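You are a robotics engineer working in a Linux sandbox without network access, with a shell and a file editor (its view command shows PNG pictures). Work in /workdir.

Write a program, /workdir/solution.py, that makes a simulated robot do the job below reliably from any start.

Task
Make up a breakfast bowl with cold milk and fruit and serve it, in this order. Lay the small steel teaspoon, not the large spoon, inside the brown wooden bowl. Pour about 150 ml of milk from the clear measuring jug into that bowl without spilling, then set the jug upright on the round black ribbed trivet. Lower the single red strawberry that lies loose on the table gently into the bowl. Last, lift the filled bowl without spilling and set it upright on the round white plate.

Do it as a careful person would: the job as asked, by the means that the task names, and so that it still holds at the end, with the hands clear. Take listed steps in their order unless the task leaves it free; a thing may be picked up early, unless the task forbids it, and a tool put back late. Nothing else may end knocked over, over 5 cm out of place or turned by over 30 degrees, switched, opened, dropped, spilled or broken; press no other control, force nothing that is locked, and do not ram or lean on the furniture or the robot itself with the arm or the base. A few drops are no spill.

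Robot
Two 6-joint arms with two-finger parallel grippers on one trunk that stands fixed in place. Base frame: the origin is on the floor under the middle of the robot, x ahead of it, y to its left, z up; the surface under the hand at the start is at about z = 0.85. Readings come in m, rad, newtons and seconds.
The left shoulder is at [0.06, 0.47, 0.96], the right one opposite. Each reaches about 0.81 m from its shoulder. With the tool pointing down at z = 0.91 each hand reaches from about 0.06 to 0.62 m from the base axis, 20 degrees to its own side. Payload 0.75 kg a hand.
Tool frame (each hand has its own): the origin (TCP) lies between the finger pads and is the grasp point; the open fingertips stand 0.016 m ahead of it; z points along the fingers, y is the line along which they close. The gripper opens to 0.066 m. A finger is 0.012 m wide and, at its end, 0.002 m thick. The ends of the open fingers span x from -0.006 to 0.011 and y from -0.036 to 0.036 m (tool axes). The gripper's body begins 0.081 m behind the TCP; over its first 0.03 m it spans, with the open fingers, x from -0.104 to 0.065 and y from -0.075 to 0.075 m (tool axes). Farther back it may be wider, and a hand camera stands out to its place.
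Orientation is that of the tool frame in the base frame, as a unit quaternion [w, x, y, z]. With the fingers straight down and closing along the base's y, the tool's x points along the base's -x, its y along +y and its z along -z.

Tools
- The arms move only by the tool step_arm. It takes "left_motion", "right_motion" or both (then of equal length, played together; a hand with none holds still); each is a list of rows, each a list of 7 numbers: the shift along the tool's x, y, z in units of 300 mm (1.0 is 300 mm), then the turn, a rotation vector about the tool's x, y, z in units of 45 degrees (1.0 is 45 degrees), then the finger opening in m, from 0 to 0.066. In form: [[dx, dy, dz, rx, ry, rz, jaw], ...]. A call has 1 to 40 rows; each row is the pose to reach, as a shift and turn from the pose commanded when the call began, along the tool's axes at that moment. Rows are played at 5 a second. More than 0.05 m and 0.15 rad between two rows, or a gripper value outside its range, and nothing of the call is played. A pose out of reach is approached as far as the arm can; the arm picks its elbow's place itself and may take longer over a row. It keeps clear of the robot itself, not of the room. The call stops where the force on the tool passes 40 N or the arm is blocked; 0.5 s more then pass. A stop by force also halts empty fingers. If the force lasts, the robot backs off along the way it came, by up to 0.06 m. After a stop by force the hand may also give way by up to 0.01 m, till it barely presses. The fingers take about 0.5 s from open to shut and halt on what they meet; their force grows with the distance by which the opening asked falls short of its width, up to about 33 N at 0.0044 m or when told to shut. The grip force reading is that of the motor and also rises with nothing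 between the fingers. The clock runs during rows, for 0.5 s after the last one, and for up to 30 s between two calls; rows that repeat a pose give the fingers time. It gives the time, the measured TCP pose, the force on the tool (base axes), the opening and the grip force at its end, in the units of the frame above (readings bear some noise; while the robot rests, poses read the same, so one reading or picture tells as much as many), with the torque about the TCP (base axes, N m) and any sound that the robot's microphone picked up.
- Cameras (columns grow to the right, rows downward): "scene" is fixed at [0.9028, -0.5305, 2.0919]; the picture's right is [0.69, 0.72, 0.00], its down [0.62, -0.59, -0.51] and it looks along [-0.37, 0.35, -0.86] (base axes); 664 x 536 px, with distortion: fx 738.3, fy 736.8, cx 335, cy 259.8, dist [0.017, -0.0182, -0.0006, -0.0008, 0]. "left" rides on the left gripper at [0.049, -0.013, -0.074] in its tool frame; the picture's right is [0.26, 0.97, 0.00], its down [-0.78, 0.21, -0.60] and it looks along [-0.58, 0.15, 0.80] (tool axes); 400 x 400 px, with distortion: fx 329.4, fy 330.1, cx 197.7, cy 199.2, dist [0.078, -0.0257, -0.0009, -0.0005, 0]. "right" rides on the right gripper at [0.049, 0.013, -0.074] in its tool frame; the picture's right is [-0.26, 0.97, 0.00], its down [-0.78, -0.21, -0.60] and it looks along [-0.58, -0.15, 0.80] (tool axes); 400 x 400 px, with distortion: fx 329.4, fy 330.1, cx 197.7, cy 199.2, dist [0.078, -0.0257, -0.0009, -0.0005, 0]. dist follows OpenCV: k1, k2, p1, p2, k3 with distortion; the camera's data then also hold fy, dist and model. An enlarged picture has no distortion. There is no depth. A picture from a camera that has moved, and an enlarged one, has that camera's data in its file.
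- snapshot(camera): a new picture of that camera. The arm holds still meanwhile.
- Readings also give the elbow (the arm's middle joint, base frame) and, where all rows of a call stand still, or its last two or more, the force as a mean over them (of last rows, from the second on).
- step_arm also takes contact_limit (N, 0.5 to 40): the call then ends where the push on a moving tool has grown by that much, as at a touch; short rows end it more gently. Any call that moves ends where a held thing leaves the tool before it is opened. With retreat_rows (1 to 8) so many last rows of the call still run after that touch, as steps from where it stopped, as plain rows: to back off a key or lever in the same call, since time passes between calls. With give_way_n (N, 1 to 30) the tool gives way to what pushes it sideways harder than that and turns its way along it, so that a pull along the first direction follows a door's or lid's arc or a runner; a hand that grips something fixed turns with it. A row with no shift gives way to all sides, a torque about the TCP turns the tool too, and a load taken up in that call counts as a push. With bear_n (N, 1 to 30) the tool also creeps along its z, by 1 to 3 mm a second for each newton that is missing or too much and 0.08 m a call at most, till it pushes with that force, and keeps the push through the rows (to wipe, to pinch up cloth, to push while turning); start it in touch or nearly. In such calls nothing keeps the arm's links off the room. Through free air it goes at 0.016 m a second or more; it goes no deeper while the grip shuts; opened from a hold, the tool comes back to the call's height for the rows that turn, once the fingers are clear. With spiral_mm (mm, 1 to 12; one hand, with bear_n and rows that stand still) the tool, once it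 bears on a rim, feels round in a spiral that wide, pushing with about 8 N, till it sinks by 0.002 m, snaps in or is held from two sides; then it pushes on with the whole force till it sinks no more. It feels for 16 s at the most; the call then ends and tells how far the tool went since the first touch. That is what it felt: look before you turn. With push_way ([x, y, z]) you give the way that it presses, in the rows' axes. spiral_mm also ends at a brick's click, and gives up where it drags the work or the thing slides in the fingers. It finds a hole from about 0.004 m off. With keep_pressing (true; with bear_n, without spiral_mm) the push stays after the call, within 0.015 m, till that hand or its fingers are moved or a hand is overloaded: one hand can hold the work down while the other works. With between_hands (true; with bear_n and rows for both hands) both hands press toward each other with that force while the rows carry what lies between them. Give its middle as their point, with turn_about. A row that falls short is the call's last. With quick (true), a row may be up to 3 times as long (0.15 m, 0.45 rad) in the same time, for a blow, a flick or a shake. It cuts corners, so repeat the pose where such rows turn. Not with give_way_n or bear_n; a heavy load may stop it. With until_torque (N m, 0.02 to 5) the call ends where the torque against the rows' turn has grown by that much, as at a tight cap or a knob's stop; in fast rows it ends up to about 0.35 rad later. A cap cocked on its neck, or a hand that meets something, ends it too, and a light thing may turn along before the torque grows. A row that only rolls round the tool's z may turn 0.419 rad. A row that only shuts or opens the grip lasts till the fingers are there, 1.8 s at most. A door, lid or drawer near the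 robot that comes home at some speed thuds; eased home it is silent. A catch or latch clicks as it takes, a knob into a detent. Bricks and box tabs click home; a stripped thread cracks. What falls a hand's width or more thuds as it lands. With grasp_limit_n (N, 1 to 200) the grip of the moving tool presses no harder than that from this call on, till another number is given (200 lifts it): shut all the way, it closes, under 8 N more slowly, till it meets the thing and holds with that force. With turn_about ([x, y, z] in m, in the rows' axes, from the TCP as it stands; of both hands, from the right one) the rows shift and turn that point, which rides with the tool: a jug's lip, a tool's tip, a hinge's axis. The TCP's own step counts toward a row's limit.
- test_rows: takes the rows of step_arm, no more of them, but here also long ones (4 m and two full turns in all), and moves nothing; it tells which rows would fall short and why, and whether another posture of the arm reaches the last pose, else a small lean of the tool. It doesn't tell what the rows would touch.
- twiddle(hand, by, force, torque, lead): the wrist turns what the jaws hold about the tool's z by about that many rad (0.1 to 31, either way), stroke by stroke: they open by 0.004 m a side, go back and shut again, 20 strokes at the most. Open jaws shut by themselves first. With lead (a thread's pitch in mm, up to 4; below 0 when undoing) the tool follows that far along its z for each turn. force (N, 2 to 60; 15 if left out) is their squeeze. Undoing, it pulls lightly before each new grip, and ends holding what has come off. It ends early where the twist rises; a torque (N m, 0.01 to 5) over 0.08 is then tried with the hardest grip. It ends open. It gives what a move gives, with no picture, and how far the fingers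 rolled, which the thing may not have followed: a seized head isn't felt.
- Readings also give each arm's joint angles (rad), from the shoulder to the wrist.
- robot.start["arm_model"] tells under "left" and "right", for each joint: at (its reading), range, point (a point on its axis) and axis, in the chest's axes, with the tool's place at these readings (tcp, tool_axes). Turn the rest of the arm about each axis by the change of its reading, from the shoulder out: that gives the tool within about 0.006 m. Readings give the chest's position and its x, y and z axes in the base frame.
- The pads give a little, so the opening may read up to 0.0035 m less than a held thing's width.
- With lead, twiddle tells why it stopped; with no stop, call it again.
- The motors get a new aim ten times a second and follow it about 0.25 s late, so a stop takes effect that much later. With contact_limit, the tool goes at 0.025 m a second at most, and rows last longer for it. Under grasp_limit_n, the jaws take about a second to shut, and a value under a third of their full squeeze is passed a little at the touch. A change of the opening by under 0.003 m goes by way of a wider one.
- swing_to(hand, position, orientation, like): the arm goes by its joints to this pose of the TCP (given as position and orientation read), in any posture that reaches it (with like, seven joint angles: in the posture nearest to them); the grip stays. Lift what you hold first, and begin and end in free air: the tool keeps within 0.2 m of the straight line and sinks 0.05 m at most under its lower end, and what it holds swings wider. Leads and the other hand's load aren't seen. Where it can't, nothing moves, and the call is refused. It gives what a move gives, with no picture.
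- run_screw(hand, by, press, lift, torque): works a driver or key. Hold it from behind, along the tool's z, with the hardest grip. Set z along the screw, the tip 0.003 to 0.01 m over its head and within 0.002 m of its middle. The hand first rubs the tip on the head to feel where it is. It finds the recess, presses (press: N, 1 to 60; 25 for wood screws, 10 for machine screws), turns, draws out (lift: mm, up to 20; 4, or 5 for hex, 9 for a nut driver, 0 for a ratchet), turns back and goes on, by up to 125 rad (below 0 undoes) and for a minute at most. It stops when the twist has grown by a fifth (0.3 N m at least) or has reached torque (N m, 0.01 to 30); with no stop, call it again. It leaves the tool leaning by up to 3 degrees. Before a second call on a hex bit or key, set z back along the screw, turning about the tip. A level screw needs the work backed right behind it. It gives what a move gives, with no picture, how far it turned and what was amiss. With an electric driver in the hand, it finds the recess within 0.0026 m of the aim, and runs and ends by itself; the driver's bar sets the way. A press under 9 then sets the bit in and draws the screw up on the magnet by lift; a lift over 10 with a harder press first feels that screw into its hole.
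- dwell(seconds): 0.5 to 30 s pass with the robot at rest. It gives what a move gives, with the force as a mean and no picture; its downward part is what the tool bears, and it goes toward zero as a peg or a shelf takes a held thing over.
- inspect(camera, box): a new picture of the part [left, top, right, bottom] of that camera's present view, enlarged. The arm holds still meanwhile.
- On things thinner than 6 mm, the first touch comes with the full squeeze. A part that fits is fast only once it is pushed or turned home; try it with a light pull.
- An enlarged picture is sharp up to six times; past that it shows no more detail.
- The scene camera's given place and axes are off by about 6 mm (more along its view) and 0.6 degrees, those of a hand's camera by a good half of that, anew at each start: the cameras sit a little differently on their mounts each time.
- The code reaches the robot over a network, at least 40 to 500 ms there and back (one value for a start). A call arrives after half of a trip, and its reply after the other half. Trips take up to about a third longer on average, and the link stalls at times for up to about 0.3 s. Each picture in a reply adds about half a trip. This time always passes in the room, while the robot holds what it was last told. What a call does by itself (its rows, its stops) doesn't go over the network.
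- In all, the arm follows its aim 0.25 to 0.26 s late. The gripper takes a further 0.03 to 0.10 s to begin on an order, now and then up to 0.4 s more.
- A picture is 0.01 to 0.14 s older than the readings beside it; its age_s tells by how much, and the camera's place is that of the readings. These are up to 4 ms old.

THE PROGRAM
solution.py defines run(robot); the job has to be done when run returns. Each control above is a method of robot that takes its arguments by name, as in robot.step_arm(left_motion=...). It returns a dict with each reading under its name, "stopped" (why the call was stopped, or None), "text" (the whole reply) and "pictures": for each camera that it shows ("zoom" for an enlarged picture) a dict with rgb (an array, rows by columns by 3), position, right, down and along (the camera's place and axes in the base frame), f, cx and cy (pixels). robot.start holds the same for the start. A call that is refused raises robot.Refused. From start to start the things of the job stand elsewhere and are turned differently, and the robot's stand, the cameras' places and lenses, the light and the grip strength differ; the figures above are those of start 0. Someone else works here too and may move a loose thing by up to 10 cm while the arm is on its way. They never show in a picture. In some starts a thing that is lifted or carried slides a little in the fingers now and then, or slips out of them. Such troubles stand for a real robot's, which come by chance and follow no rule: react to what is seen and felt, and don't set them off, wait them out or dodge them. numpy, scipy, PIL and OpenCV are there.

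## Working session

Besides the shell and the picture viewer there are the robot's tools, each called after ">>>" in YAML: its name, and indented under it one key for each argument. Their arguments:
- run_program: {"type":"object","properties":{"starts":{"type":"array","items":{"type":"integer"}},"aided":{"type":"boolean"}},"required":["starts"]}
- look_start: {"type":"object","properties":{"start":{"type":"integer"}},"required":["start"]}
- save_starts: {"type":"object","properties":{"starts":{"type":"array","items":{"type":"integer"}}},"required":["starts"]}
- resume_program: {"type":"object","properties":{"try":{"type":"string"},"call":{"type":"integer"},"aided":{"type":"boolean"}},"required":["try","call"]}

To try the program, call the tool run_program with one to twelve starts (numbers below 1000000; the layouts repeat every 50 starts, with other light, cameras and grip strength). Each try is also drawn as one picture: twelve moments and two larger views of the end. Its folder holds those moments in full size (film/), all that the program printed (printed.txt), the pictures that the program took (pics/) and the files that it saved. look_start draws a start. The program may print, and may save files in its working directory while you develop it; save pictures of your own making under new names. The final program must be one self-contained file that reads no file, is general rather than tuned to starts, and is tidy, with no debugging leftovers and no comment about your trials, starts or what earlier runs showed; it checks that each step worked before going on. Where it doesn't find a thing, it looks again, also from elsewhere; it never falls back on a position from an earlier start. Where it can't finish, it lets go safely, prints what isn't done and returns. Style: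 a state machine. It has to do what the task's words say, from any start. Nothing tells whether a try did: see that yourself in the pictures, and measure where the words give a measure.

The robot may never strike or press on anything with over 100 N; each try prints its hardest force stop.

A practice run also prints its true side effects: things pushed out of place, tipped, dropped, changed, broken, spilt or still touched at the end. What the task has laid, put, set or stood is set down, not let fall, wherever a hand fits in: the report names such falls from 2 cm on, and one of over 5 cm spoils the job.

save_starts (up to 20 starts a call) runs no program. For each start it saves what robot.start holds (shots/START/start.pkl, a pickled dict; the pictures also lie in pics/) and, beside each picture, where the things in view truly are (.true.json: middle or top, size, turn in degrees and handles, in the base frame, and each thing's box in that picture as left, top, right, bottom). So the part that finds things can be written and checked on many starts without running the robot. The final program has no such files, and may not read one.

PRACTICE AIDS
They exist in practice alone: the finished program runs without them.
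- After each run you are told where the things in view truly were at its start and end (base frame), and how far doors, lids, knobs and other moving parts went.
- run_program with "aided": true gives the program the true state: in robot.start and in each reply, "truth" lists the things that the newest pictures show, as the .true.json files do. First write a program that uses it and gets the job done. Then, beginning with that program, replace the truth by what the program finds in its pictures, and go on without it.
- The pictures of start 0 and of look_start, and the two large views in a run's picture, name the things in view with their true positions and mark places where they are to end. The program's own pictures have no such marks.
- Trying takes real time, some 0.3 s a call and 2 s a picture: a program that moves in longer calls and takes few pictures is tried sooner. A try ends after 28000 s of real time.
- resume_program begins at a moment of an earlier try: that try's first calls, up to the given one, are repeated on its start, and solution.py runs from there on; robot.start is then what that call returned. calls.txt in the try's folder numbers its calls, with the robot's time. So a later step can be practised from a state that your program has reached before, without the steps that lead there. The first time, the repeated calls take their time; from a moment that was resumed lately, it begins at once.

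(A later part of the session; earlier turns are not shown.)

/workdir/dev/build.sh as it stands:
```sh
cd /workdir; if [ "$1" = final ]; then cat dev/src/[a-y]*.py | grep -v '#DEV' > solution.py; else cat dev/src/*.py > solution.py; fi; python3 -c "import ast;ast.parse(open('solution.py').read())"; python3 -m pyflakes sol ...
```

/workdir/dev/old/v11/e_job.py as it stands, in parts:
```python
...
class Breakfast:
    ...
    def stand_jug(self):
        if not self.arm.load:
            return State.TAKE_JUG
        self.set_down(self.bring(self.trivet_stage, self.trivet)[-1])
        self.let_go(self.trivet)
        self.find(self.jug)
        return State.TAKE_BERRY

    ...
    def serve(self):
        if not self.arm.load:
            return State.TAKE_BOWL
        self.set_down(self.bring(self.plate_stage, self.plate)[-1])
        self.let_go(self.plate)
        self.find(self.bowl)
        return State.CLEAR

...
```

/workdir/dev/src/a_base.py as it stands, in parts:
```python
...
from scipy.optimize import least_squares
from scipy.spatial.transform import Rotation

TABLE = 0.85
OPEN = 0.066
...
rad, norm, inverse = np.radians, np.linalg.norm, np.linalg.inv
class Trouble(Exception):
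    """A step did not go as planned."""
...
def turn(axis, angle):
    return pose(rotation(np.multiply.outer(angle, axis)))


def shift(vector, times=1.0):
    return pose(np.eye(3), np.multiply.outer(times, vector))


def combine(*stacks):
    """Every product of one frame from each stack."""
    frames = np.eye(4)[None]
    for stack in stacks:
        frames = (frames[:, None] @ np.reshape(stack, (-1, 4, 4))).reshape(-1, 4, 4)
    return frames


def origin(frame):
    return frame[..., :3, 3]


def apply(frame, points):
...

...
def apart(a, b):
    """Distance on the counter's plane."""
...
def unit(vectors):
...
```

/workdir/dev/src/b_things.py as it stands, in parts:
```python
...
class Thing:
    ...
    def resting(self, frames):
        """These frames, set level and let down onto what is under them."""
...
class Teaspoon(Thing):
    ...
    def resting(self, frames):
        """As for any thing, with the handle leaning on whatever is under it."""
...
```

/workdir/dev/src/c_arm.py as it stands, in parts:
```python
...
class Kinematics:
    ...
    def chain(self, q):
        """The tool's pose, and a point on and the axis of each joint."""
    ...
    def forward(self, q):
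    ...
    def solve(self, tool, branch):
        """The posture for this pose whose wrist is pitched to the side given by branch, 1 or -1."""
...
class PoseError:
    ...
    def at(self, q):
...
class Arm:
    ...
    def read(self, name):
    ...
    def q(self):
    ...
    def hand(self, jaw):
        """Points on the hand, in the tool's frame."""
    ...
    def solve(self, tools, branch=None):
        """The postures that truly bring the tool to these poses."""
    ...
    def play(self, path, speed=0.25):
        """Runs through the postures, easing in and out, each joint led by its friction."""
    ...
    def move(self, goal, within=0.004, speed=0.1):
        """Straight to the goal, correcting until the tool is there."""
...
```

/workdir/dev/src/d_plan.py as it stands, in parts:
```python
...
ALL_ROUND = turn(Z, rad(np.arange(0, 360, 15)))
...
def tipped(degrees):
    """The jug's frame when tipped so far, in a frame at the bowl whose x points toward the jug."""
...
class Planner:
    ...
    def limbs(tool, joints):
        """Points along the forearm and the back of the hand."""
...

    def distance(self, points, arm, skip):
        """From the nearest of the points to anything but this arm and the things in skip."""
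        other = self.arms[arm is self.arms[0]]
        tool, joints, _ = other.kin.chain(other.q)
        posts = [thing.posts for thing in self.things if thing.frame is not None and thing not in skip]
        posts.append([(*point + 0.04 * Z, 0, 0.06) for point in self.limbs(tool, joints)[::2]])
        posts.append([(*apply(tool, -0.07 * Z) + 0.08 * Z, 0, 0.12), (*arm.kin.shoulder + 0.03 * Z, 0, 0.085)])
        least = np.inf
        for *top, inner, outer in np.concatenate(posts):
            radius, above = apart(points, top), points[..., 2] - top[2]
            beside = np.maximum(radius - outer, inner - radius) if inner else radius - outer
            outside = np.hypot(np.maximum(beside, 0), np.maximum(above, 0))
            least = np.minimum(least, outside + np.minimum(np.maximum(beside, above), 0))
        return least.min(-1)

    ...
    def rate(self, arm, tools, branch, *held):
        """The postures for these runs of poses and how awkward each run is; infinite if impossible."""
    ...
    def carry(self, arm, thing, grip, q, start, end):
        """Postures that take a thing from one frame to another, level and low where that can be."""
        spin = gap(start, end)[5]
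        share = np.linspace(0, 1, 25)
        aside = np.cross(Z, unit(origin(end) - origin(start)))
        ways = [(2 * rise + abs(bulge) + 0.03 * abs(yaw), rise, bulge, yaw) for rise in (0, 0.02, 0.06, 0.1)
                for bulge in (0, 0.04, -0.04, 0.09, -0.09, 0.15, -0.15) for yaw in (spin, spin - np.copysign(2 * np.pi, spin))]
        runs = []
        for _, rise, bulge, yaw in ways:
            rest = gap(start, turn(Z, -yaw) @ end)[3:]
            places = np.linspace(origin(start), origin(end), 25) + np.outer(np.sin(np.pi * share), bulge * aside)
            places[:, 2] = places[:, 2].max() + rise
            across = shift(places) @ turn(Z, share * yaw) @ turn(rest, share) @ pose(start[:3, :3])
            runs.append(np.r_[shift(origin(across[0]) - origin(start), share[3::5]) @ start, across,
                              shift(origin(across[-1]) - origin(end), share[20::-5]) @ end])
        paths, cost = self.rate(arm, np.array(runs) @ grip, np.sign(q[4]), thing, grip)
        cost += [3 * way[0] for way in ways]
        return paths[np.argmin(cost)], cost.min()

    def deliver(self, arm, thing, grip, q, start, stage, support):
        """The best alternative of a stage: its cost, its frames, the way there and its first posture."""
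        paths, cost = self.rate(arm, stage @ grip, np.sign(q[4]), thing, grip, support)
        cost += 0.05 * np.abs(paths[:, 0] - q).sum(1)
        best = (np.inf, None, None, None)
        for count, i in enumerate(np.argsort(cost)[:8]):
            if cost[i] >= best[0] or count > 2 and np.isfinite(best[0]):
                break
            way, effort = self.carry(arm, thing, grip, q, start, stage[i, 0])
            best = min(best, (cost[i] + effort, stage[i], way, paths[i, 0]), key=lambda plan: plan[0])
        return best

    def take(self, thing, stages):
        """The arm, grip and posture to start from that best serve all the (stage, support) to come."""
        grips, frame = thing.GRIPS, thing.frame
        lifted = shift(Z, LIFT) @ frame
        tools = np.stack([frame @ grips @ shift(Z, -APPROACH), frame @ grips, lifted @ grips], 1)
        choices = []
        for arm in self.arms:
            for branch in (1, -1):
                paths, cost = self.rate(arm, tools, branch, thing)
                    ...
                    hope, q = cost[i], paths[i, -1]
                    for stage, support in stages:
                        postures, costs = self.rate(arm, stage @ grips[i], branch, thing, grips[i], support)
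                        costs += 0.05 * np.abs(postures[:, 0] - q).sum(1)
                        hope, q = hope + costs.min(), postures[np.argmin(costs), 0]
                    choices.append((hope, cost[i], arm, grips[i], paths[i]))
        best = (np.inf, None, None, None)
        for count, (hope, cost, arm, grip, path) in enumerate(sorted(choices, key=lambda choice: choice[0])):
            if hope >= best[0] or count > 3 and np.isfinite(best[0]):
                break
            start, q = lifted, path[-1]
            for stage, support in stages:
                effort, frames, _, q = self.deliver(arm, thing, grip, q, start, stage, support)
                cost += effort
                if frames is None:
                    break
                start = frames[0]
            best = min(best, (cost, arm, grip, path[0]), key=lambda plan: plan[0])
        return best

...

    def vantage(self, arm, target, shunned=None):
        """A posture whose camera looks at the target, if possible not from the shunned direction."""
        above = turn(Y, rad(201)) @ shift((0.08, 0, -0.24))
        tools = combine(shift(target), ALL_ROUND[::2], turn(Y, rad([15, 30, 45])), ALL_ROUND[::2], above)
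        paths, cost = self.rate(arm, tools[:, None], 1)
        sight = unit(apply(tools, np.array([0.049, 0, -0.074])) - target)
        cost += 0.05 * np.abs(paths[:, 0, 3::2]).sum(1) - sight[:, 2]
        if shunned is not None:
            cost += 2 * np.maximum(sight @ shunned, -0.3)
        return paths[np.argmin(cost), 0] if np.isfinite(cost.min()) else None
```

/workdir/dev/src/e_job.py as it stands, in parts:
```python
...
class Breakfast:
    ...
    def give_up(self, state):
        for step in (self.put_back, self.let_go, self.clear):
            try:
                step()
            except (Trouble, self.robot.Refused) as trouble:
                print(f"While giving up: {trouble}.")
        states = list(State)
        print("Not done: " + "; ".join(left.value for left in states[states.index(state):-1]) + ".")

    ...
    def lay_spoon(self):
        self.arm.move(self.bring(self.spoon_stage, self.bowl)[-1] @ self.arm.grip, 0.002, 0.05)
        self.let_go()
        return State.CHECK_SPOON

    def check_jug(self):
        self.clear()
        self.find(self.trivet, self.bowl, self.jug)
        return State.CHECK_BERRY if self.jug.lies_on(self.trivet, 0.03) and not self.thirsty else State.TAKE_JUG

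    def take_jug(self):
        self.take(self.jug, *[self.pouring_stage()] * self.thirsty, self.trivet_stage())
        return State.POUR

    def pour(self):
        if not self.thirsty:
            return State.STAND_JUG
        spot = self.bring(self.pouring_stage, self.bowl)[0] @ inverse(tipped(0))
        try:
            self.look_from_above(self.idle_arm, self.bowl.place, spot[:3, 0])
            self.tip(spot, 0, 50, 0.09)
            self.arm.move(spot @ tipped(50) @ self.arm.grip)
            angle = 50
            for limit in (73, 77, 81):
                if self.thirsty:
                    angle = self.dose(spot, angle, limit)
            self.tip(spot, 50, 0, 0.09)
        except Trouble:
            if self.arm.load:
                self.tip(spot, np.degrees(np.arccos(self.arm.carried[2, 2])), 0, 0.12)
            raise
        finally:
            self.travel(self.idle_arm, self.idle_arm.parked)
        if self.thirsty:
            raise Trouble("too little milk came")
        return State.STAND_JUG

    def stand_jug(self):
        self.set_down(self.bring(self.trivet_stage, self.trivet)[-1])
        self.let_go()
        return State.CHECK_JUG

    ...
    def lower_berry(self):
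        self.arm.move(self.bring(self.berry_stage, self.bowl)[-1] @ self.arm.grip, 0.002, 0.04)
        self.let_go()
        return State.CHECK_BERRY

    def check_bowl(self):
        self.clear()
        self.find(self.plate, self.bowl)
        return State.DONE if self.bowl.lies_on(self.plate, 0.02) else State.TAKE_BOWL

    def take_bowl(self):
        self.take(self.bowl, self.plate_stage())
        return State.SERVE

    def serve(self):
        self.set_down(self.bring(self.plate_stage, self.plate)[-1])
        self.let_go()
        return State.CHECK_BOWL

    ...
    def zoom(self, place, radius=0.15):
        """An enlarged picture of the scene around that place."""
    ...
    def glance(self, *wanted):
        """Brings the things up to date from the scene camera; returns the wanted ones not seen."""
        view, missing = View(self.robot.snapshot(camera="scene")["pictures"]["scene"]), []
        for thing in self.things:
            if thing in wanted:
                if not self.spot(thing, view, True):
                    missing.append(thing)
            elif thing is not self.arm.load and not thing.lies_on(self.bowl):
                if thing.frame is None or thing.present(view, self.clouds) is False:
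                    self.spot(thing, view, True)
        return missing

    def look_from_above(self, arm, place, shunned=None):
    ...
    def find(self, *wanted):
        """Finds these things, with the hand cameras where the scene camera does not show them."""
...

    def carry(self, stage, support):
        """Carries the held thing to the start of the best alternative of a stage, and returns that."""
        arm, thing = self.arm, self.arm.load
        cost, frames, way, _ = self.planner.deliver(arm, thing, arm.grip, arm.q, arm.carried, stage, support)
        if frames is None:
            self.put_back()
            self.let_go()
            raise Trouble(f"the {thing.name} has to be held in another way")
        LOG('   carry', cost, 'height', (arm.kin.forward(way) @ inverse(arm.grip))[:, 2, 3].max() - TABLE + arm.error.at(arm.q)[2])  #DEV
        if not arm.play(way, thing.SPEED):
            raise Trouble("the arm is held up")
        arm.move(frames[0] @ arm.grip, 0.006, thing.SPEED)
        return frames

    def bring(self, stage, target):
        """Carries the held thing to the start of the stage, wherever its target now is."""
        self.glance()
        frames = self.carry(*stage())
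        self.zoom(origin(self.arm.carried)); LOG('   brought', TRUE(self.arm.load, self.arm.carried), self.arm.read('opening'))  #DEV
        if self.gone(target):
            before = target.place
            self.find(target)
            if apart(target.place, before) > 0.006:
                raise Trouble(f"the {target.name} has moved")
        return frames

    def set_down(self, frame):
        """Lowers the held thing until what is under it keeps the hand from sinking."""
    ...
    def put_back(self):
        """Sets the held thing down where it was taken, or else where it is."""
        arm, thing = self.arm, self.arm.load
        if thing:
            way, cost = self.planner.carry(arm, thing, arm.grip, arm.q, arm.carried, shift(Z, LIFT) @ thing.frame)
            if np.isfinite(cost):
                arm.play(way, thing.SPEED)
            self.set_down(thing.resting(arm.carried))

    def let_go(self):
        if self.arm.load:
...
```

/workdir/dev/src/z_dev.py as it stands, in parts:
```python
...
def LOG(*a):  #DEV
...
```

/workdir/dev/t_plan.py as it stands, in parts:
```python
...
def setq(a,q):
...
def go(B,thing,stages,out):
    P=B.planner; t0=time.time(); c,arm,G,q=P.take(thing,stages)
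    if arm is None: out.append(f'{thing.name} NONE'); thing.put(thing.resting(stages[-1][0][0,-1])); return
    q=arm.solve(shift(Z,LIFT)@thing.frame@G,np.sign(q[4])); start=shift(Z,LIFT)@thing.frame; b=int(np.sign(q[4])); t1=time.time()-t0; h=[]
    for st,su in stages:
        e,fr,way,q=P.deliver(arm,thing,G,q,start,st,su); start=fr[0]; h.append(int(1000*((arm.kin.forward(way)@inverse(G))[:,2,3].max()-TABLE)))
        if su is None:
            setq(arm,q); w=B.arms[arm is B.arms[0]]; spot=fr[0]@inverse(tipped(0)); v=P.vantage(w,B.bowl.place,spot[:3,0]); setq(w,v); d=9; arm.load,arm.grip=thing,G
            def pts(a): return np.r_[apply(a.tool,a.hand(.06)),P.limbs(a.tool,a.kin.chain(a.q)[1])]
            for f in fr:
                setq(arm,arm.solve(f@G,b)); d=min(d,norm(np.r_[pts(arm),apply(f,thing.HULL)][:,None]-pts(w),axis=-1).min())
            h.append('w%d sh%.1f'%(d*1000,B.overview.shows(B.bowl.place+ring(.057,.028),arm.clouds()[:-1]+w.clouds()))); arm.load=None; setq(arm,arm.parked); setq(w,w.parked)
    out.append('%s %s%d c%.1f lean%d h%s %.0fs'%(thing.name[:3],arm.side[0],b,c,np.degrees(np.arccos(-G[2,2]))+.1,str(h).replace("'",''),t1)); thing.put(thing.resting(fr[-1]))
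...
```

```bash
cd /workdir && python3 - <<'E'
p='/workdir/dev/src/d_plan.py'; s=open(p).read()
a=s.index('    def deliver('); b=s.index('    def take(')
s=s[:a]+'''    def deliver(self, arm, thing, grip, q, start, stages):
        """The cost of all the (stage, support) to come, the first one's frames and the way there."""
        if not stages:
            return 0, None, None
        stage, support = stages[0]
        paths, cost = self.rate(arm, stage @ grip, np.sign(q[4]), thing, grip, support)
        cost += 0.05 * np.abs(paths[:, 0] - q).sum(1)
        best = (np.inf, None, None)
        for i in np.argsort(cost)[:10]:
            if cost[i] + 0.3 * len(stages) >= best[0]:
                break
            way, effort = self.carry(arm, thing, grip, q, start, stage[i, 0])
            if cost[i] + effort < best[0]:
                effort += self.deliver(arm, thing, grip, paths[i, 0], stage[i, 0], stages[1:])[0]
            best = min(best, (cost[i] + effort, stage[i], way), key=lambda plan: plan[0])
        return best

'''+s[b:]
a=s.index('            start, q = lifted, path[-1]'); b=s.index('            best = min(best, (cost, arm')
s=s[:a]+"            cost += self.deliver(arm, thing, grip, path[-1], lifted, stages)[0]\n"+s[b:]
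s=s.replace("            if hope >= best[0] or count > 3 and np.isfinite(best[0]):","            if hope + 0.2 >= best[0] or count > (5 if np.isfinite(best[0]) else 20):")
s=s.replace("ways = [(2 * rise + abs(bulge)","ways = [(6 * rise + abs(bulge)")
a=s.index('    def vantage(')
s=s[:a]+'''    def vantage(self, arm, target, shunned=None):
        """A posture whose camera looks at the target, well away from a cloud of shunned points."""
        above = turn(Y, rad(201)) @ shift([(0.08, 0, -0.24), (0.1, 0, -0.3)])
        tools = combine(shift(target), ALL_ROUND[::2], turn(Y, rad([15, 30, 42])), ALL_ROUND[::2], above)
        paths, cost = self.rate(arm, tools[:, None], 1)
        cost += 0.05 * np.abs(paths[:, 0, 3::2]).sum(1) + apart(apply(tools, -0.07 * Z), target)
        if shunned is not None:
            tool, joints, _ = arm.kin.chain(paths[:, 0])
            points = np.concatenate([apply(tool, arm.hand(OPEN)), self.limbs(tool, joints)], 1)
            cost += 20 * np.maximum(0.12 - KDTree(shunned).query(points)[0].min(1), 0)
        return paths[np.argmin(cost), 0] if np.isfinite(cost.min()) else None
'''
open(p,'w').write(s)
p='/workdir/dev/src/a_base.py'; s=open(p).read()
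s=s.replace("from scipy.spatial.transform","from scipy.spatial import KDTree\nfrom scipy.spatial.transform")
open(p,'w').write(s)
p='/workdir/dev/src/e_job.py'; s=open(p).read()
s=s.replace('''        spot = self.bring(self.pouring_stage, self.bowl)[0] @ inverse(tipped(0))
        try:
            self.look_from_above(self.idle_arm, self.bowl.place, spot[:3, 0])
''','''        frames = self.bring(self.bowl, self.pouring_stage, self.trivet_stage)
        spot = frames[0] @ inverse(tipped(0))
        try:
            self.look_from_above(self.idle_arm, self.bowl.place, self.planner.swept(self.arm, frames))
''')
s=s.replace("self.bring(self.spoon_stage, self.bowl)","self.bring(self.bowl, self.spoon_stage)").replace("self.bring(self.berry_stage, self.bowl)","self.bring(self.bowl, self.berry_stage)").replace("self.bring(self.trivet_stage, self.trivet)","self.bring(self.trivet, self.trivet_stage)").replace("self.bring(self.plate_stage, self.plate)","self.bring(self.plate, self.plate_stage)")
a=s.index('    def carry(self, stage'); b=s.index("        self.zoom(origin(self.arm.carried)); LOG('   brought'")
s=s[:a]+'''    def bring(self, target, *stages):
        """Carries the held thing to the start of the first stage, wherever its target now is."""
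        arm, thing = self.arm, self.arm.load
        self.glance()
        cost, frames, way = self.planner.deliver(arm, thing, arm.grip, arm.q, arm.carried, [stage() for stage in stages])
        if not np.isfinite(cost):
            self.put_back()
            raise Trouble(f"the {thing.name} has to be held in another way")
        LOG('   carry', cost, 'height', (arm.kin.forward(way) @ inverse(arm.grip))[:, 2, 3].max() - TABLE + arm.error.at(arm.q)[2])  #DEV
        if not arm.play(way, thing.SPEED):
            raise Trouble("the arm is held up")
        arm.move(frames[0] @ arm.grip, 0.006, thing.SPEED)
'''+s[b:]
s=s.replace("            self.set_down(thing.resting(arm.carried))\n","            self.set_down(thing.resting(arm.carried))\n            self.let_go()\n").replace("(self.put_back, self.let_go, self.clear)","(self.put_back, self.clear)")
open(p,'w').write(s)
p='/workdir/dev/src/d_plan.py'; s=open(p).read()
s=s.replace('''            tool, joints, _ = arm.kin.chain(paths[:, 0])
            points = np.concatenate([apply(tool, arm.hand(OPEN)), self.limbs(tool, joints)], 1)
            cost += 20 * np.maximum(0.12 - KDTree(shunned).query(points)[0].min(1), 0)
''','''            cost += 20 * np.maximum(0.12 - KDTree(shunned).query(self.points(arm, paths[:, 0]))[0].min(1), 0)
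''').replace('''    def distance(self''','''    def points(self, arm, q):
        tool, joints, _ = arm.kin.chain(q)
        return np.concatenate([apply(tool, arm.hand(OPEN)), self.limbs(tool, joints)], -2)

    def swept(self, arm, frames):
        """Points that the arm and its load pass while that goes through these frames."""
        return np.vstack([*self.points(arm, arm.solve(frames @ arm.grip)), *apply(frames, arm.load.HULL)])

    def distance(self''')
open(p,'w').write(s)
p='/workdir/dev/t_plan.py'; s=open(p).read()
s=s.replace("for st,su in stages:","for k,(st,su) in enumerate(stages):").replace("e,fr,way,q=P.deliver(arm,thing,G,q,start,st,su);","e,fr,way=P.deliver(arm,thing,G,q,start,stages[k:]); q=way[-1];").replace("v=P.vantage(w,B.bowl.place,spot[:3,0]); setq(w,v); d=9; arm.load,arm.grip=thing,G","arm.load,arm.grip=thing,G; v=P.vantage(w,B.bowl.place,P.swept(arm,fr)); setq(w,v); d=9; el=np.degrees(np.arcsin(unit(apply(w.tool,np.array([.049,0,-.074]))-B.bowl.place)[2]))").replace("'w%d sh%.1f'%(d*1000,","'w%d el%d sh%.1f'%(d*1000,el,")
open(p,'w').write(s)
E
(python3 dev/t_plan.py "range(0,25)" > /tmp/p1 & python3 dev/t_plan.py "range(25,50)" > /tmp/p2; wait; cat /tmp/p1 /tmp/p2 | sed 's/lean/L/g; s/tea //; s/jug //; s/str //; s/woo //; s/ h\[95\]//g; s/ h\[42\]//; s/ [0-2]s//g')
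```

```text
0 l1 c0.4 L0 | l1 c0.7 L52 h[40, w122 el49 sh1.0, 48] | r1 c1.7 L0 | r1 c0.3 L13
1 l1 c1.5 L15 | l-1 c1.7 L76 h[40, w147 el47 sh1.0, 48] 7s | r1 c2.1 L18 | r1 c0.3 L22
2 r1 c0.3 L0 | l1 c0.7 L52 h[40, w123 el47 sh1.0, 48] | r1 c2.0 L18 | r1 c0.3 L13
3 r1 c0.2 L0 | l1 c0.8 L52 h[40, w123 el47 sh1.0, 48] | r1 c1.7 L18 | r1 c0.3 L13
4 r1 c0.7 L15 | l-1 c1.5 L76 h[40, w138 el47 sh1.0, 48] 4s | r1 c1.9 L18 | r1 c0.2 L13
5 l1 c0.4 L15 | l1 c0.7 L52 h[40, w121 el47 sh1.0, 48] | r1 c2.3 L18 | r1 c0.3 L22
6 l1 c0.2 L0 | l-1 c2.3 L64 h[40, w130 el59 sh1.0, 48] 11s | r1 c1.9 L0 | r1 c0.3 L13
7 r1 c0.4 L0 | l-1 c0.9 L64 h[40, w122 el59 sh1.0, 48] | r1 c1.9 L18 | r1 c0.3 L13
8 r1 c0.3 L0 | l1 c0.9 L52 h[40, w123 el47 sh1.0, 48] | r1 c1.6 L0 | r1 c0.3 L13
9 r1 c0.9 L0 | l1 c0.8 L52 h[40, w131 el48 sh1.0, 48] | r1 c2.7 L0 h[97] | r1 c0.3 L13
10 l1 c0.2 L0 | l1 c0.8 L52 h[40, w131 el47 sh1.0, 48] | r1 c2.2 L18 | r1 c0.4 L22
11 r1 c0.7 L15 | l1 c1.1 L76 h[40, w126 el49 sh1.0, 48] | r1 c2.9 L35 | r1 c0.4 L22
12 r1 c0.5 L15 | l1 c0.8 L64 h[40, w130 el59 sh0.8, 48] | r1 c2.1 L18 | r1 c0.3 L22
13 r1 c0.4 L0 | l-1 c1.0 L76 h[40, w149 el47 sh1.0, 48] | r1 c2.0 L18 | r1 c0.3 L13
14 l1 c0.7 L15 | l1 c0.9 L52 h[40, w119 el47 sh1.0, 48] | r1 c2.5 L35 | r1 c0.4 L22
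15 r1 c0.1 L0 | l-1 c1.6 L76 h[40, w134 el59 sh1.0, 48] 20s | r1 c2.0 L18 | r1 c0.3 L13
16 r1 c0.6 L0 | l1 c1.1 L52 h[40, w134 el47 sh0.5, 48] | r1 c2.3 L18 | r1 c0.3 L13
17 r1 c0.9 L15 | l1 c1.3 L52 h[40, w124 el48 sh1.0, 48] 6s | r1 c2.4 L0 h[97] | r1 c0.3 L13
18 r1 c0.6 L0 | l1 c0.9 L52 h[40, w123 el47 sh0.8, 48] | r1 c2.0 L18 | r1 c0.3 L13
19 r1 c0.4 L15 | l1 c1.2 L64 h[40, w142 el47 sh1.0, 48] | r1 c1.7 L18 | r1 c0.3 L13
20 r1 c0.1 L0 | l1 c1.1 L52 h[40, w131 el47 sh1.0, 48] 6s | r1 c1.9 L18 | r1 c0.3 L13
21 r1 c0.9 L15 | l-1 c0.9 L64 h[40, w120 el46 sh1.0, 48] | r1 c2.7 L0 h[97] | r1 c0.3 L13
22 r1 c0.3 L0 | l1 c0.7 L52 h[40, w121 el47 sh1.0, 48] | r1 c1.7 L35 | r1 c0.3 L13
23 r1 c0.7 L0 | l1 c1.4 L52 h[40, w123 el47 sh1.0, 48] 4s | r1 c1.7 L0 | r1 c0.3 L13
24 l1 c0.5 L0 | l1 c0.8 L64 h[40, w120 el46 sh1.0, 48] | r1 c2.1 L18 | r1 c0.3 L13
25 l1 c1.8 L15 | l1 c0.9 L64 h[40, w126 el47 sh1.0, 48] | r1 c3.0 L35 | r1 c0.6 L38
26 r1 c0.5 L15 | l-1 c1.5 L76 h[40, w141 el47 sh1.0, 48] 5s | r1 c1.7 L18 | r1 c0.3 L13
27 r1 c0.4 L0 | l-1 c2.2 L64 h[40, w120 el46 sh1.0, 48] | r1 c1.9 L18 | r1 c0.3 L13
28 r1 c1.4 L15 | l1 c0.9 L52 h[40, w119 el47 sh0.9, 48] 4s | r1 c2.8 L35 | r1 c0.3 L13
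29 r1 c3.1 L15 3s | l1 c2.0 L52 h[40, w131 el47 sh1.0, 48] 16s | r1 c2.2 L18 | r1 c0.3 L13
30 r1 c0.6 L0 | l1 c2.7 L64 h[40, w142 el47 sh0.8, 48] | r1 c2.7 L0 h[97] | r1 c0.3 L13
31 r1 c0.4 L0 | l1 c1.2 L52 h[40, w123 el47 sh1.0, 48] | r1 c1.7 L18 | r1 c0.3 L13
32 r1 c0.4 L0 | l1 c0.7 L52 h[40, w123 el47 sh1.0, 48] | r1 c2.1 L18 | r1 c0.3 L13
33 l1 c0.3 L0 | l1 c0.9 L52 h[40, w121 el47 sh0.9, 48] | l1 c1.9 L18 | r1 c0.3 L13
34 r1 c0.2 L0 | l-1 c2.3 L64 h[40, w128 el47 sh1.0, 48] | r1 c2.0 L18 | r1 c0.3 L13
35 l1 c0.3 L0 | l1 c0.8 L52 h[40, w123 el47 sh1.0, 48] | r1 c1.9 L35 | r1 c0.3 L13
36 r1 c1.0 L15 | l-1 c1.6 L76 h[40, w137 el47 sh1.0, 48] | r1 c2.7 L0 h[97] | r1 c0.3 L13
37 r1 c0.3 L0 | l-1 c1.8 L76 h[40, w141 el47 sh1.0, 48] | r1 c1.7 L0 | r1 c0.3 L13
38 r1 c0.4 L0 | l1 c1.0 L64 h[40, w128 el47 sh0.0, 47] | r1 c1.9 L18 | r1 c0.3 L13
39 l1 c0.4 L0 | l1 c1.0 L52 h[40, w141 el47 sh0.7, 48] | r1 c2.0 L0 h[97] | r1 c0.3 L13
40 r1 c0.4 L15 | l-1 c1.6 L76 h[40, w134 el59 sh1.0, 48] 22s | r1 c1.7 L18 | r1 c0.3 L13 h[41]
41 l1 c0.5 L15 | l1 c0.9 L64 h[40, w126 el47 sh1.0, 48] | r1 c5.2 L35 | r1 c0.5 L38
42 l1 c0.1 L0 | l1 c0.8 L52 h[40, w123 el47 sh1.0, 48] | r1 c1.8 L35 | r1 c0.3 L13
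43 r1 c0.4 L0 | l1 c1.2 L76 h[40, w117 el59 sh1.0, 48] | r1 c1.9 L18 | r1 c0.3 L13
44 r1 c0.6 L15 | l1 c2.1 L76 h[40, w123 el47 sh0.9, 48] | r1 c2.1 L0 h[97] | r1 c0.3 L13
45 r1 c0.4 L0 | l1 c0.9 L64 h[40, w124 el48 sh1.0, 48] | r1 c1.7 L18 | r1 c0.3 L13
46 r1 c0.3 L15 | l1 c1.0 L52 h[40, w123 el47 sh0.3, 48] | r1 c1.8 L18 | r1 c0.3 L13
47 l1 c0.1 L0 | l1 c0.7 L52 h[40, w131 el49 sh1.0, 48] | r1 c2.4 L35 | r1 c0.3 L13
48 r1 c0.3 L0 | l1 c0.9 L64 h[40, w131 el47 sh1.0, 48] | r1 c2.4 L18 | r1 c0.3 L22
49 r1 c0.4 L0 | l1 c0.7 L52 h[40, w123 el47 sh0.8, 48] | r1 c1.8 L18 | r1 c0.3 L13
```

```bash
cd /workdir && python3 - <<'E'
p='/workdir/dev/src/e_job.py'; s=open(p).read()
s=s.replace("        self.find(self.trivet, self.bowl, self.jug)\n","        self.find(self.jug)\n").replace("    def take_jug(self):\n","    def take_jug(self):\n        self.find(self.trivet)\n")
s=s.replace("        self.find(self.plate, self.bowl)\n","        self.find(self.bowl)\n").replace("    def take_bowl(self):\n","    def take_bowl(self):\n        self.find(self.plate)\n")
s=s.replace('''            if thing in wanted:
                if not self.spot(thing, view, True):
                    missing.append(thing)
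''','''            if thing in (self.plate, self.trivet) and {self.bowl, self.jug} & set(thing.contents):
                continue
            if thing in wanted:
                if not self.spot(thing, view, True):
                    missing.append(thing)
''')
open(p,'w').write(s)
E
sh dev/build.sh
```

```text
1597 solution.py
```

>>> run_program:
  starts: [101,106,111,115,117,125,127,129,130,138,141,144]
  aided: true

```text
start 101: the program ran to its end; ended at 410 s after 258 calls; force stops 0; side effects: none; picture: runs/012_start101/film.png
truly, at the start (base frame, m): teaspoon middle [0.338, 0.037, 0.857], turned 177.0 degrees; wooden bowl middle [0.5, -0.029, 0.882], turned -90.0 degrees; measuring jug middle [0.364, 0.2, 0.922], turned -77.0 degrees; trivet top [0.706, 0.272, 0.868], turned 112.0 degrees; strawberry middle [0.318, -0.197, 0.863], turned -135.0 degrees; side plate middle [0.52, -0.312, 0.86], turned -134.0 degrees
truly, at the end (base frame, m): teaspoon middle [0.538, -0.335, 0.9], turned 112.0 degrees; wooden bowl middle [0.521, -0.313, 0.888], turned -122.0 degrees; measuring jug middle [0.694, 0.266, 0.94], turned -158.0 degrees; trivet top [0.706, 0.272, 0.868], turned 112.0 degrees; strawberry middle [0.489, -0.318, 0.884], turned 157.0 degrees; side plate middle [0.52, -0.312, 0.86], turned -134.0 degrees
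truly, parts that move: kitchen scale tare button slides from 0 (shut) to 2 (open) mm: -0 at the start, -0 to -0 on the way, -0 at the end; left hot plate heat dial turns from 210 (shut) to 0 (open) degrees: 210 at the start, 210 to 210 on the way, 210 at the end; right hot plate heat dial turns from 210 (shut) to 0 (open) degrees: 210 at the start, 210 to 210 on the way, 210 at the end
Breakfast is served, with about 151 ml of milk.

start 106: the program ran to its end; ended at 341 s after 252 calls; force stops 0; side effects: none; picture: runs/012_start106/film.png
truly, at the start (base frame, m): teaspoon middle [0.269, 0.011, 0.857], turned 114.0 degrees; wooden bowl middle [0.416, 0.0, 0.882], turned -90.0 degrees; measuring jug middle [0.324, 0.24, 0.922], turned -138.0 degrees; trivet top [0.599, 0.207, 0.868], turned 103.0 degrees; strawberry middle [0.248, -0.247, 0.863], turned -96.0 degrees; side plate middle [0.396, -0.2, 0.86], turned -90.0 degrees; trivet middle [0.599, 0.207, 0.859], turned 103.0 degrees
truly, at the end (base frame, m): teaspoon middle [0.41, -0.222, 0.899], turned 93.0 degrees; wooden bowl middle [0.395, -0.202, 0.888], turned -110.0 degrees; measuring jug middle [0.589, 0.2, 0.94], turned -151.0 degrees; trivet top [0.599, 0.207, 0.868], turned 103.0 degrees; strawberry middle [0.368, -0.198, 0.876], turned -31.0 degrees; side plate middle [0.396, -0.2, 0.86], turned -90.0 degrees
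truly, parts that move: kitchen scale tare button slides from 0 (shut) to 2 (open) mm: -0 at the start, -0 to -0 on the way, -0 at the end; left hot plate heat dial turns from 210 (shut) to 0 (open) degrees: 210 at the start, 210 to 210 on the way, 210 at the end
Breakfast is served, with about 149 ml of milk.

start 111: the program ran to its end; ended at 340 s after 270 calls; force stops 0; side effects: none; picture: runs/012_start111/film.png
truly, at the start (base frame, m): teaspoon middle [0.317, -0.046, 0.857], turned -120.0 degrees; wooden bowl middle [0.561, -0.03, 0.882], turned 178.0 degrees; measuring jug middle [0.347, 0.26, 0.922], turned 117.0 degrees; trivet top [0.731, 0.206, 0.868], turned -161.0 degrees; strawberry middle [0.338, -0.22, 0.863], turned 93.0 degrees; side plate middle [0.509, -0.319, 0.86], turned 85.0 degrees
truly, at the end (base frame, m): teaspoon middle [0.508, -0.343, 0.898], turned 122.0 degrees; wooden bowl middle [0.511, -0.319, 0.888], turned 110.0 degrees; measuring jug middle [0.73, 0.212, 0.94], turned 109.0 degrees; trivet top [0.731, 0.206, 0.868], turned -161.0 degrees; strawberry middle [0.516, -0.331, 0.879], turned 15.0 degrees; side plate middle [0.509, -0.319, 0.86], turned 85.0 degrees
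truly, parts that move: kitchen scale tare button slides from 0 (shut) to 2 (open) mm: -0 at the start, -0 to -0 on the way, -0 at the end; left hot plate heat dial turns from 210 (shut) to 0 (open) degrees: 210 at the start, 210 to 210 on the way, 210 at the end; right hot plate heat dial turns from 210 (shut) to 0 (open) degrees: 210 at the start, 210 to 210 on the way, 210 at the end
While trying to pick up the teaspoon: the teaspoon is no longer where it was.
Breakfast is served, with about 144 ml of milk.

start 115: the program ran to its end; ended at 362 s after 253 calls; force stops 0; side effects: none; picture: runs/012_start115/film.png
truly, at the start (base frame, m): teaspoon middle [0.255, 0.006, 0.857], turned -103.0 degrees; wooden bowl middle [0.402, 0.018, 0.882], turned 1.0 degrees; measuring jug middle [0.386, 0.296, 0.922], turned -90.0 degrees; trivet top [0.597, 0.241, 0.868], turned -49.0 degrees; strawberry middle [0.254, -0.205, 0.863], turned -170.0 degrees; side plate middle [0.505, -0.288, 0.86], turned -83.0 degrees; trivet middle [0.597, 0.241, 0.859], turned -49.0 degrees
truly, at the end (base frame, m): teaspoon middle [0.529, -0.287, 0.898], turned -150.0 degrees; wooden bowl middle [0.507, -0.289, 0.888], turned -33.0 degrees; measuring jug middle [0.592, 0.234, 0.94], turned -152.0 degrees; trivet top [0.597, 0.241, 0.868], turned -49.0 degrees; strawberry middle [0.51, -0.283, 0.877], turned 129.0 degrees; side plate middle [0.505, -0.288, 0.86], turned -83.0 degrees
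truly, parts that move: kitchen scale tare button slides from 0 (shut) to 2 (open) mm: -0 at the start, -0 to -0 on the way, -0 at the end; left hot plate heat dial turns from 210 (shut) to 0 (open) degrees: 210 at the start, 210 to 210 on the way, 210 at the end; right hot plate heat dial turns from 210 (shut) to 0 (open) degrees: 210 at the start, 210 to 210 on the way, 210 at the end
Breakfast is served, with about 159 ml of milk.

start 117: the program ran to its end; ended at 349 s after 247 calls; force stops 0; side effects: none; picture: runs/012_start117/film.png
truly, at the start (base frame, m): teaspoon middle [0.319, -0.044, 0.857], turned 21.0 degrees; wooden bowl middle [0.488, 0.025, 0.882], turned -91.0 degrees; measuring jug middle [0.29, 0.163, 0.922], turned -87.0 degrees; trivet top [0.609, 0.279, 0.868], turned 3.0 degrees; strawberry middle [0.254, -0.227, 0.863], turned 141.0 degrees; side plate middle [0.477, -0.229, 0.86], turned 106.0 degrees
truly, at the end (base frame, m): teaspoon middle [0.472, -0.203, 0.898], turned -50.0 degrees; wooden bowl middle [0.478, -0.221, 0.888], turned -97.0 degrees; measuring jug middle [0.605, 0.264, 0.94], turned -105.0 degrees; trivet top [0.609, 0.279, 0.868], turned 3.0 degrees; strawberry middle [0.459, -0.242, 0.876], turned 60.0 degrees; side plate middle [0.477, -0.229, 0.86], turned 106.0 degrees
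truly, parts that move: kitchen scale tare button slides from 0 (shut) to 2 (open) mm: -0 at the start, -0 to -0 on the way, -0 at the end; left hot plate heat dial turns from 210 (shut) to 0 (open) degrees: 210 at the start, 210 to 210 on the way, 210 at the end; right hot plate heat dial turns from 210 (shut) to 0 (open) degrees: 210 at the start, 210 to 210 on the way, 210 at the end
Breakfast is served, with about 155 ml of milk.

start 125: the program ran to its end; ended at 350 s after 252 calls; force stops 0; side effects: none; picture: runs/012_start125/film.png
truly, at the start (base frame, m): teaspoon middle [0.342, 0.034, 0.857], turned 133.0 degrees; wooden bowl middle [0.557, 0.027, 0.882], turned 96.0 degrees; measuring jug middle [0.321, 0.214, 0.922], turned 104.0 degrees; trivet top [0.603, 0.274, 0.868], turned 151.0 degrees; strawberry middle [0.271, -0.137, 0.863], turned -171.0 degrees; side plate middle [0.409, -0.273, 0.86], turned -91.0 degrees; trivet middle [0.603, 0.274, 0.859], turned 151.0 degrees
truly, at the end (base frame, m): teaspoon middle [0.388, -0.296, 0.898], turned 80.0 degrees; wooden bowl middle [0.393, -0.276, 0.888], turned 62.0 degrees; measuring jug middle [0.6, 0.29, 0.94], turned 105.0 degrees; strawberry middle [0.354, -0.271, 0.88], turned 11.0 degrees; side plate middle [0.409, -0.273, 0.86], turned -91.0 degrees
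truly, parts that move: kitchen scale tare button slides from 0 (shut) to 2 (open) mm: -0 at the start, -0 to -0 on the way, -0 at the end; left hot plate heat dial turns from 210 (shut) to 0 (open) degrees: 210 at the start, 210 to 210 on the way, 210 at the end; right hot plate heat dial turns from 210 (shut) to 0 (open) degrees: 210 at the start, 210 to 210 on the way, 210 at the end
Breakfast is served, with about 151 ml of milk.

start 127: the program ran to its end; ended at 89 s after 104 calls; force stops 0; side effects: wooden bowl was dragged, not carried; picture: runs/012_start127/film.png
truly, at the start (base frame, m): teaspoon middle [0.278, 0.013, 0.857], turned 135.0 degrees; wooden bowl middle [0.45, -0.03, 0.882], turned -90.0 degrees; measuring jug middle [0.358, 0.31, 0.922], turned 79.0 degrees; trivet top [0.659, 0.2, 0.868], turned -24.0 degrees; strawberry middle [0.294, -0.123, 0.863], turned -162.0 degrees; side plate middle [0.434, -0.304, 0.86], turned -94.0 degrees
truly, at the end (base frame, m): teaspoon middle [0.507, 0.009, 0.894], turned -92.0 degrees; wooden bowl middle [0.507, -0.017, 0.882], turned -88.0 degrees; measuring jug middle [0.358, 0.31, 0.922], turned 79.0 degrees; trivet top [0.659, 0.2, 0.868], turned -24.0 degrees; strawberry middle [0.294, -0.123, 0.863], turned -162.0 degrees; side plate middle [0.434, -0.304, 0.86], turned -94.0 degrees
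truly, parts that move: kitchen scale tare button slides from 0 (shut) to 2 (open) mm: -0 at the start, -0 to -0 on the way, -0 at the end; left hot plate heat dial turns from 210 (shut) to 0 (open) degrees: 210 at the start, 210 to 210 on the way, 210 at the end
While trying to pick up the jug: there is no way to hold the jug that will do.
While trying to pick up the jug: there is no way to hold the jug that will do.
While trying to pick up the jug: there is no way to hold the jug that will do.
While trying to pick up the jug: there is no way to hold the jug that will do.
While trying to pick up the jug: there is no way to hold the jug that will do.
While trying to pick up the jug: there is no way to hold the jug that will do.
While trying to pick up the jug: there is no way to hold the jug that will do.
While trying to pick up the jug: there is no way to hold the jug that will do.
While trying to pick up the jug: there is no way to hold the jug that will do.
Not done: see where the jug is; pick up the jug; pour the milk; set the jug on the trivet; see where the strawberry is; pick up the strawberry; lower the strawberry into the bowl; see where the bowl is; lift the bowl; set the bowl on the plate.

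start 129: the program ran to its end; ended at 410 s after 258 calls; force stops 0; side effects: none; picture: runs/012_start129/film.png
truly, at the start (base frame, m): teaspoon middle [0.28, 0.03, 0.857], turned -87.0 degrees; wooden bowl middle [0.389, 0.056, 0.882], turned -92.0 degrees; measuring jug middle [0.433, 0.242, 0.922], turned -93.0 degrees; trivet top [0.643, 0.21, 0.868], turned 60.0 degrees; strawberry middle [0.248, -0.141, 0.863], turned 55.0 degrees; side plate middle [0.446, -0.247, 0.86], turned -44.0 degrees
truly, at the end (base frame, m): teaspoon middle [0.454, -0.223, 0.899], turned -126.0 degrees; wooden bowl middle [0.446, -0.246, 0.888], turned -123.0 degrees; measuring jug middle [0.637, 0.188, 0.94], turned -164.0 degrees; trivet top [0.643, 0.21, 0.868], turned 60.0 degrees; strawberry middle [0.464, -0.269, 0.879], turned 98.0 degrees; side plate middle [0.446, -0.247, 0.86], turned -45.0 degrees
truly, parts that move: kitchen scale tare button slides from 0 (shut) to 2 (open) mm: -0 at the start, -0 to -0 on the way, -0 at the end; left hot plate heat dial turns from 210 (shut) to 0 (open) degrees: 210 at the start, 210 to 210 on the way, 210 at the end
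Breakfast is served, with about 155 ml of milk.

start 130: the program ran to its end; ended at 357 s after 255 calls; force stops 0; side effects: none; picture: runs/012_start130/film.png
truly, at the start (base frame, m): teaspoon middle [0.288, -0.028, 0.857], turned -33.0 degrees; wooden bowl middle [0.522, -0.032, 0.882], turned -168.0 degrees; measuring jug middle [0.315, 0.232, 0.922], turned 56.0 degrees; trivet top [0.556, 0.256, 0.868], turned -31.0 degrees; strawberry middle [0.263, -0.286, 0.863], turned 47.0 degrees; side plate middle [0.429, -0.28, 0.86], turned 172.0 degrees; trivet middle [0.556, 0.256, 0.859], turned -31.0 degrees
truly, at the end (base frame, m): teaspoon middle [0.524, -0.011, 0.893], turned -108.0 degrees; wooden bowl middle [0.522, -0.032, 0.882], turned -168.0 degrees; measuring jug middle [0.315, 0.232, 0.922], turned 56.0 degrees; trivet top [0.555, 0.255, 0.868], turned -31.0 degrees; strawberry middle [0.263, -0.286, 0.863], turned 47.0 degrees; side plate middle [0.429, -0.28, 0.86], turned 172.0 degrees
truly, parts that move: kitchen scale tare button slides from 0 (shut) to 2 (open) mm: -0 at the start, -0 to -0 on the way, -0 at the end; left hot plate heat dial turns from 210 (shut) to 0 (open) degrees: 210 at the start, 210 to 210 on the way, 210 at the end
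While trying to pick up the teaspoon: the teaspoon slipped out of the fingers.
While trying to pick up the teaspoon: there is no way to hold the teaspoon that will do.
While trying to pick up the teaspoon: the fingers did not close on the teaspoon.
While trying to pick up the teaspoon: the fingers did not close on the teaspoon.
While trying to pick up the teaspoon: the fingers did not close on the teaspoon.
While trying to pick up the teaspoon: the fingers did not close on the teaspoon.
While trying to pick up the teaspoon: the fingers did not close on the teaspoon.
While trying to pick up the teaspoon: the fingers did not close on the teaspoon.
Not done: see where the teaspoon is; pick up the teaspoon; lay the teaspoon in the bowl; see where the jug is; pick up the jug; pour the milk; set the jug on the trivet; see where the strawberry is; pick up the strawberry; lower the strawberry into the bowl; see where the bowl is; lift the bowl; set the bowl on the plate.

start 138: the program ran to its end; ended at 615 s after 371 calls; force stops 0; side effects: none; picture: runs/012_start138/film.png
truly, at the start (base frame, m): teaspoon middle [0.246, -0.044, 0.857], turned 90.0 degrees; wooden bowl middle [0.403, 0.031, 0.882], turned -92.0 degrees; measuring jug middle [0.322, 0.283, 0.922], turned 77.0 degrees; trivet top [0.556, 0.272, 0.868], turned -169.0 degrees; strawberry middle [0.244, -0.191, 0.863], turned -7.0 degrees; side plate middle [0.393, -0.214, 0.86], turned 1.0 degrees; trivet middle [0.556, 0.272, 0.859], turned -169.0 degrees
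truly, at the end (base frame, m): teaspoon middle [0.43, 0.019, 0.894], turned 165.0 degrees; wooden bowl middle [0.403, 0.031, 0.882], turned -92.0 degrees; measuring jug middle [0.558, 0.28, 0.94], turned 103.0 degrees; trivet top [0.556, 0.272, 0.868], turned -169.0 degrees; strawberry middle [0.244, -0.191, 0.863], turned -7.0 degrees; side plate middle [0.393, -0.214, 0.86], turned 1.0 degrees
truly, parts that move: kitchen scale tare button slides from 0 (shut) to 2 (open) mm: -0 at the start, -0 to -0 on the way, -0 at the end
While trying to pick up the strawberry: the strawberry is no longer where it was.
While trying to pick up the strawberry: the strawberry is no longer where it was.
While trying to pick up the strawberry: the strawberry is no longer where it was.
While trying to pick up the strawberry: the strawberry is no longer where it was.
While trying to pick up the strawberry: the strawberry is no longer where it was.
While trying to pick up the strawberry: the strawberry is no longer where it was.
While trying to pick up the strawberry: the strawberry is no longer where it was.
While trying to pick up the strawberry: the strawberry is no longer where it was.
While trying to pick up the strawberry: the strawberry is no longer where it was.
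Not done: see where the strawberry is; pick up the strawberry; lower the strawberry into the bowl; see where the bowl is; lift the bowl; set the bowl on the plate.

start 141: the program ran to its end; ended at 423 s after 243 calls; force stops 0; side effects: none; picture: runs/012_start141/film.png
truly, at the start (base frame, m): teaspoon middle [0.336, -0.006, 0.857], turned 173.0 degrees; wooden bowl middle [0.571, 0.037, 0.882], turned 138.0 degrees; measuring jug middle [0.353, 0.213, 0.922], turned 82.0 degrees; trivet top [0.616, 0.264, 0.868], turned 180.0 degrees; strawberry middle [0.335, -0.164, 0.863], turned -137.0 degrees; side plate middle [0.546, -0.215, 0.86], turned 71.0 degrees
truly, at the end (base frame, m): teaspoon middle [0.563, -0.225, 0.898], turned 124.0 degrees; wooden bowl middle [0.545, -0.213, 0.888], turned 127.0 degrees; measuring jug middle [0.616, 0.278, 0.94], turned 105.0 degrees; trivet top [0.616, 0.264, 0.868], turned 180.0 degrees; strawberry middle [0.569, -0.217, 0.876], turned -126.0 degrees; side plate middle [0.546, -0.215, 0.86], turned 71.0 degrees
truly, parts that move: kitchen scale tare button slides from 0 (shut) to 2 (open) mm: -0 at the start, -0 to -0 on the way, -0 at the end; left hot plate heat dial turns from 210 (shut) to 0 (open) degrees: 210 at the start, 210 to 210 on the way, 210 at the end; right hot plate heat dial turns from 210 (shut) to 0 (open) degrees: 210 at the start, 210 to 210 on the way, 210 at the end
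Breakfast is served, with about 153 ml of milk.

start 144: the program ran to its end; ended at 110 s after 87 calls; force stops 0; side effects: none; picture: runs/012_start144/film.png
truly, at the start (base frame, m): teaspoon middle [0.267, -0.098, 0.857], turned 104.0 degrees; wooden bowl middle [0.588, -0.087, 0.882], turned -61.0 degrees; measuring jug middle [0.383, 0.081, 0.922], turned 90.0 degrees; trivet top [0.584, 0.17, 0.868], turned 34.0 degrees; strawberry middle [0.352, -0.304, 0.863], turned -66.0 degrees; side plate middle [0.515, -0.32, 0.86], turned 174.0 degrees; trivet middle [0.584, 0.17, 0.859], turned 34.0 degrees
truly, at the end (base frame, m): teaspoon middle [0.602, -0.067, 0.893], turned -117.0 degrees; wooden bowl middle [0.588, -0.087, 0.882], turned -61.0 degrees; measuring jug middle [0.383, 0.081, 0.922], turned 90.0 degrees; trivet top [0.584, 0.17, 0.868], turned 34.0 degrees; strawberry middle [0.352, -0.304, 0.863], turned -66.0 degrees; side plate middle [0.515, -0.32, 0.86], turned 174.0 degrees
truly, parts that move: kitchen scale tare button slides from 0 (shut) to 2 (open) mm: -0 at the start, -0 to -0 on the way, -0 at the end; left hot plate heat dial turns from 210 (shut) to 0 (open) degrees: 210 at the start, 210 to 210 on the way, 210 at the end
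While trying to pick up the teaspoon: there is no way to hold the teaspoon that will do.
While trying to pick up the teaspoon: there is no way to hold the teaspoon that will do.
While trying to pick up the teaspoon: there is no way to hold the teaspoon that will do.
While trying to pick up the teaspoon: there is no way to hold the teaspoon that will do.
While trying to pick up the teaspoon: there is no way to hold the teaspoon that will do.
While trying to pick up the teaspoon: there is no way to hold the teaspoon that will do.
While trying to pick up the teaspoon: there is no way to hold the teaspoon that will do.
While trying to pick up the teaspoon: there is no way to hold the teaspoon that will do.
Not done: see where the teaspoon is; pick up the teaspoon; lay the teaspoon in the bowl; see where the jug is; pick up the jug; pour the milk; set the jug on the trivet; see where the strawberry is; pick up the strawberry; lower the strawberry into the bowl; see where the bowl is; lift the bowl; set the bowl on the plate.
```

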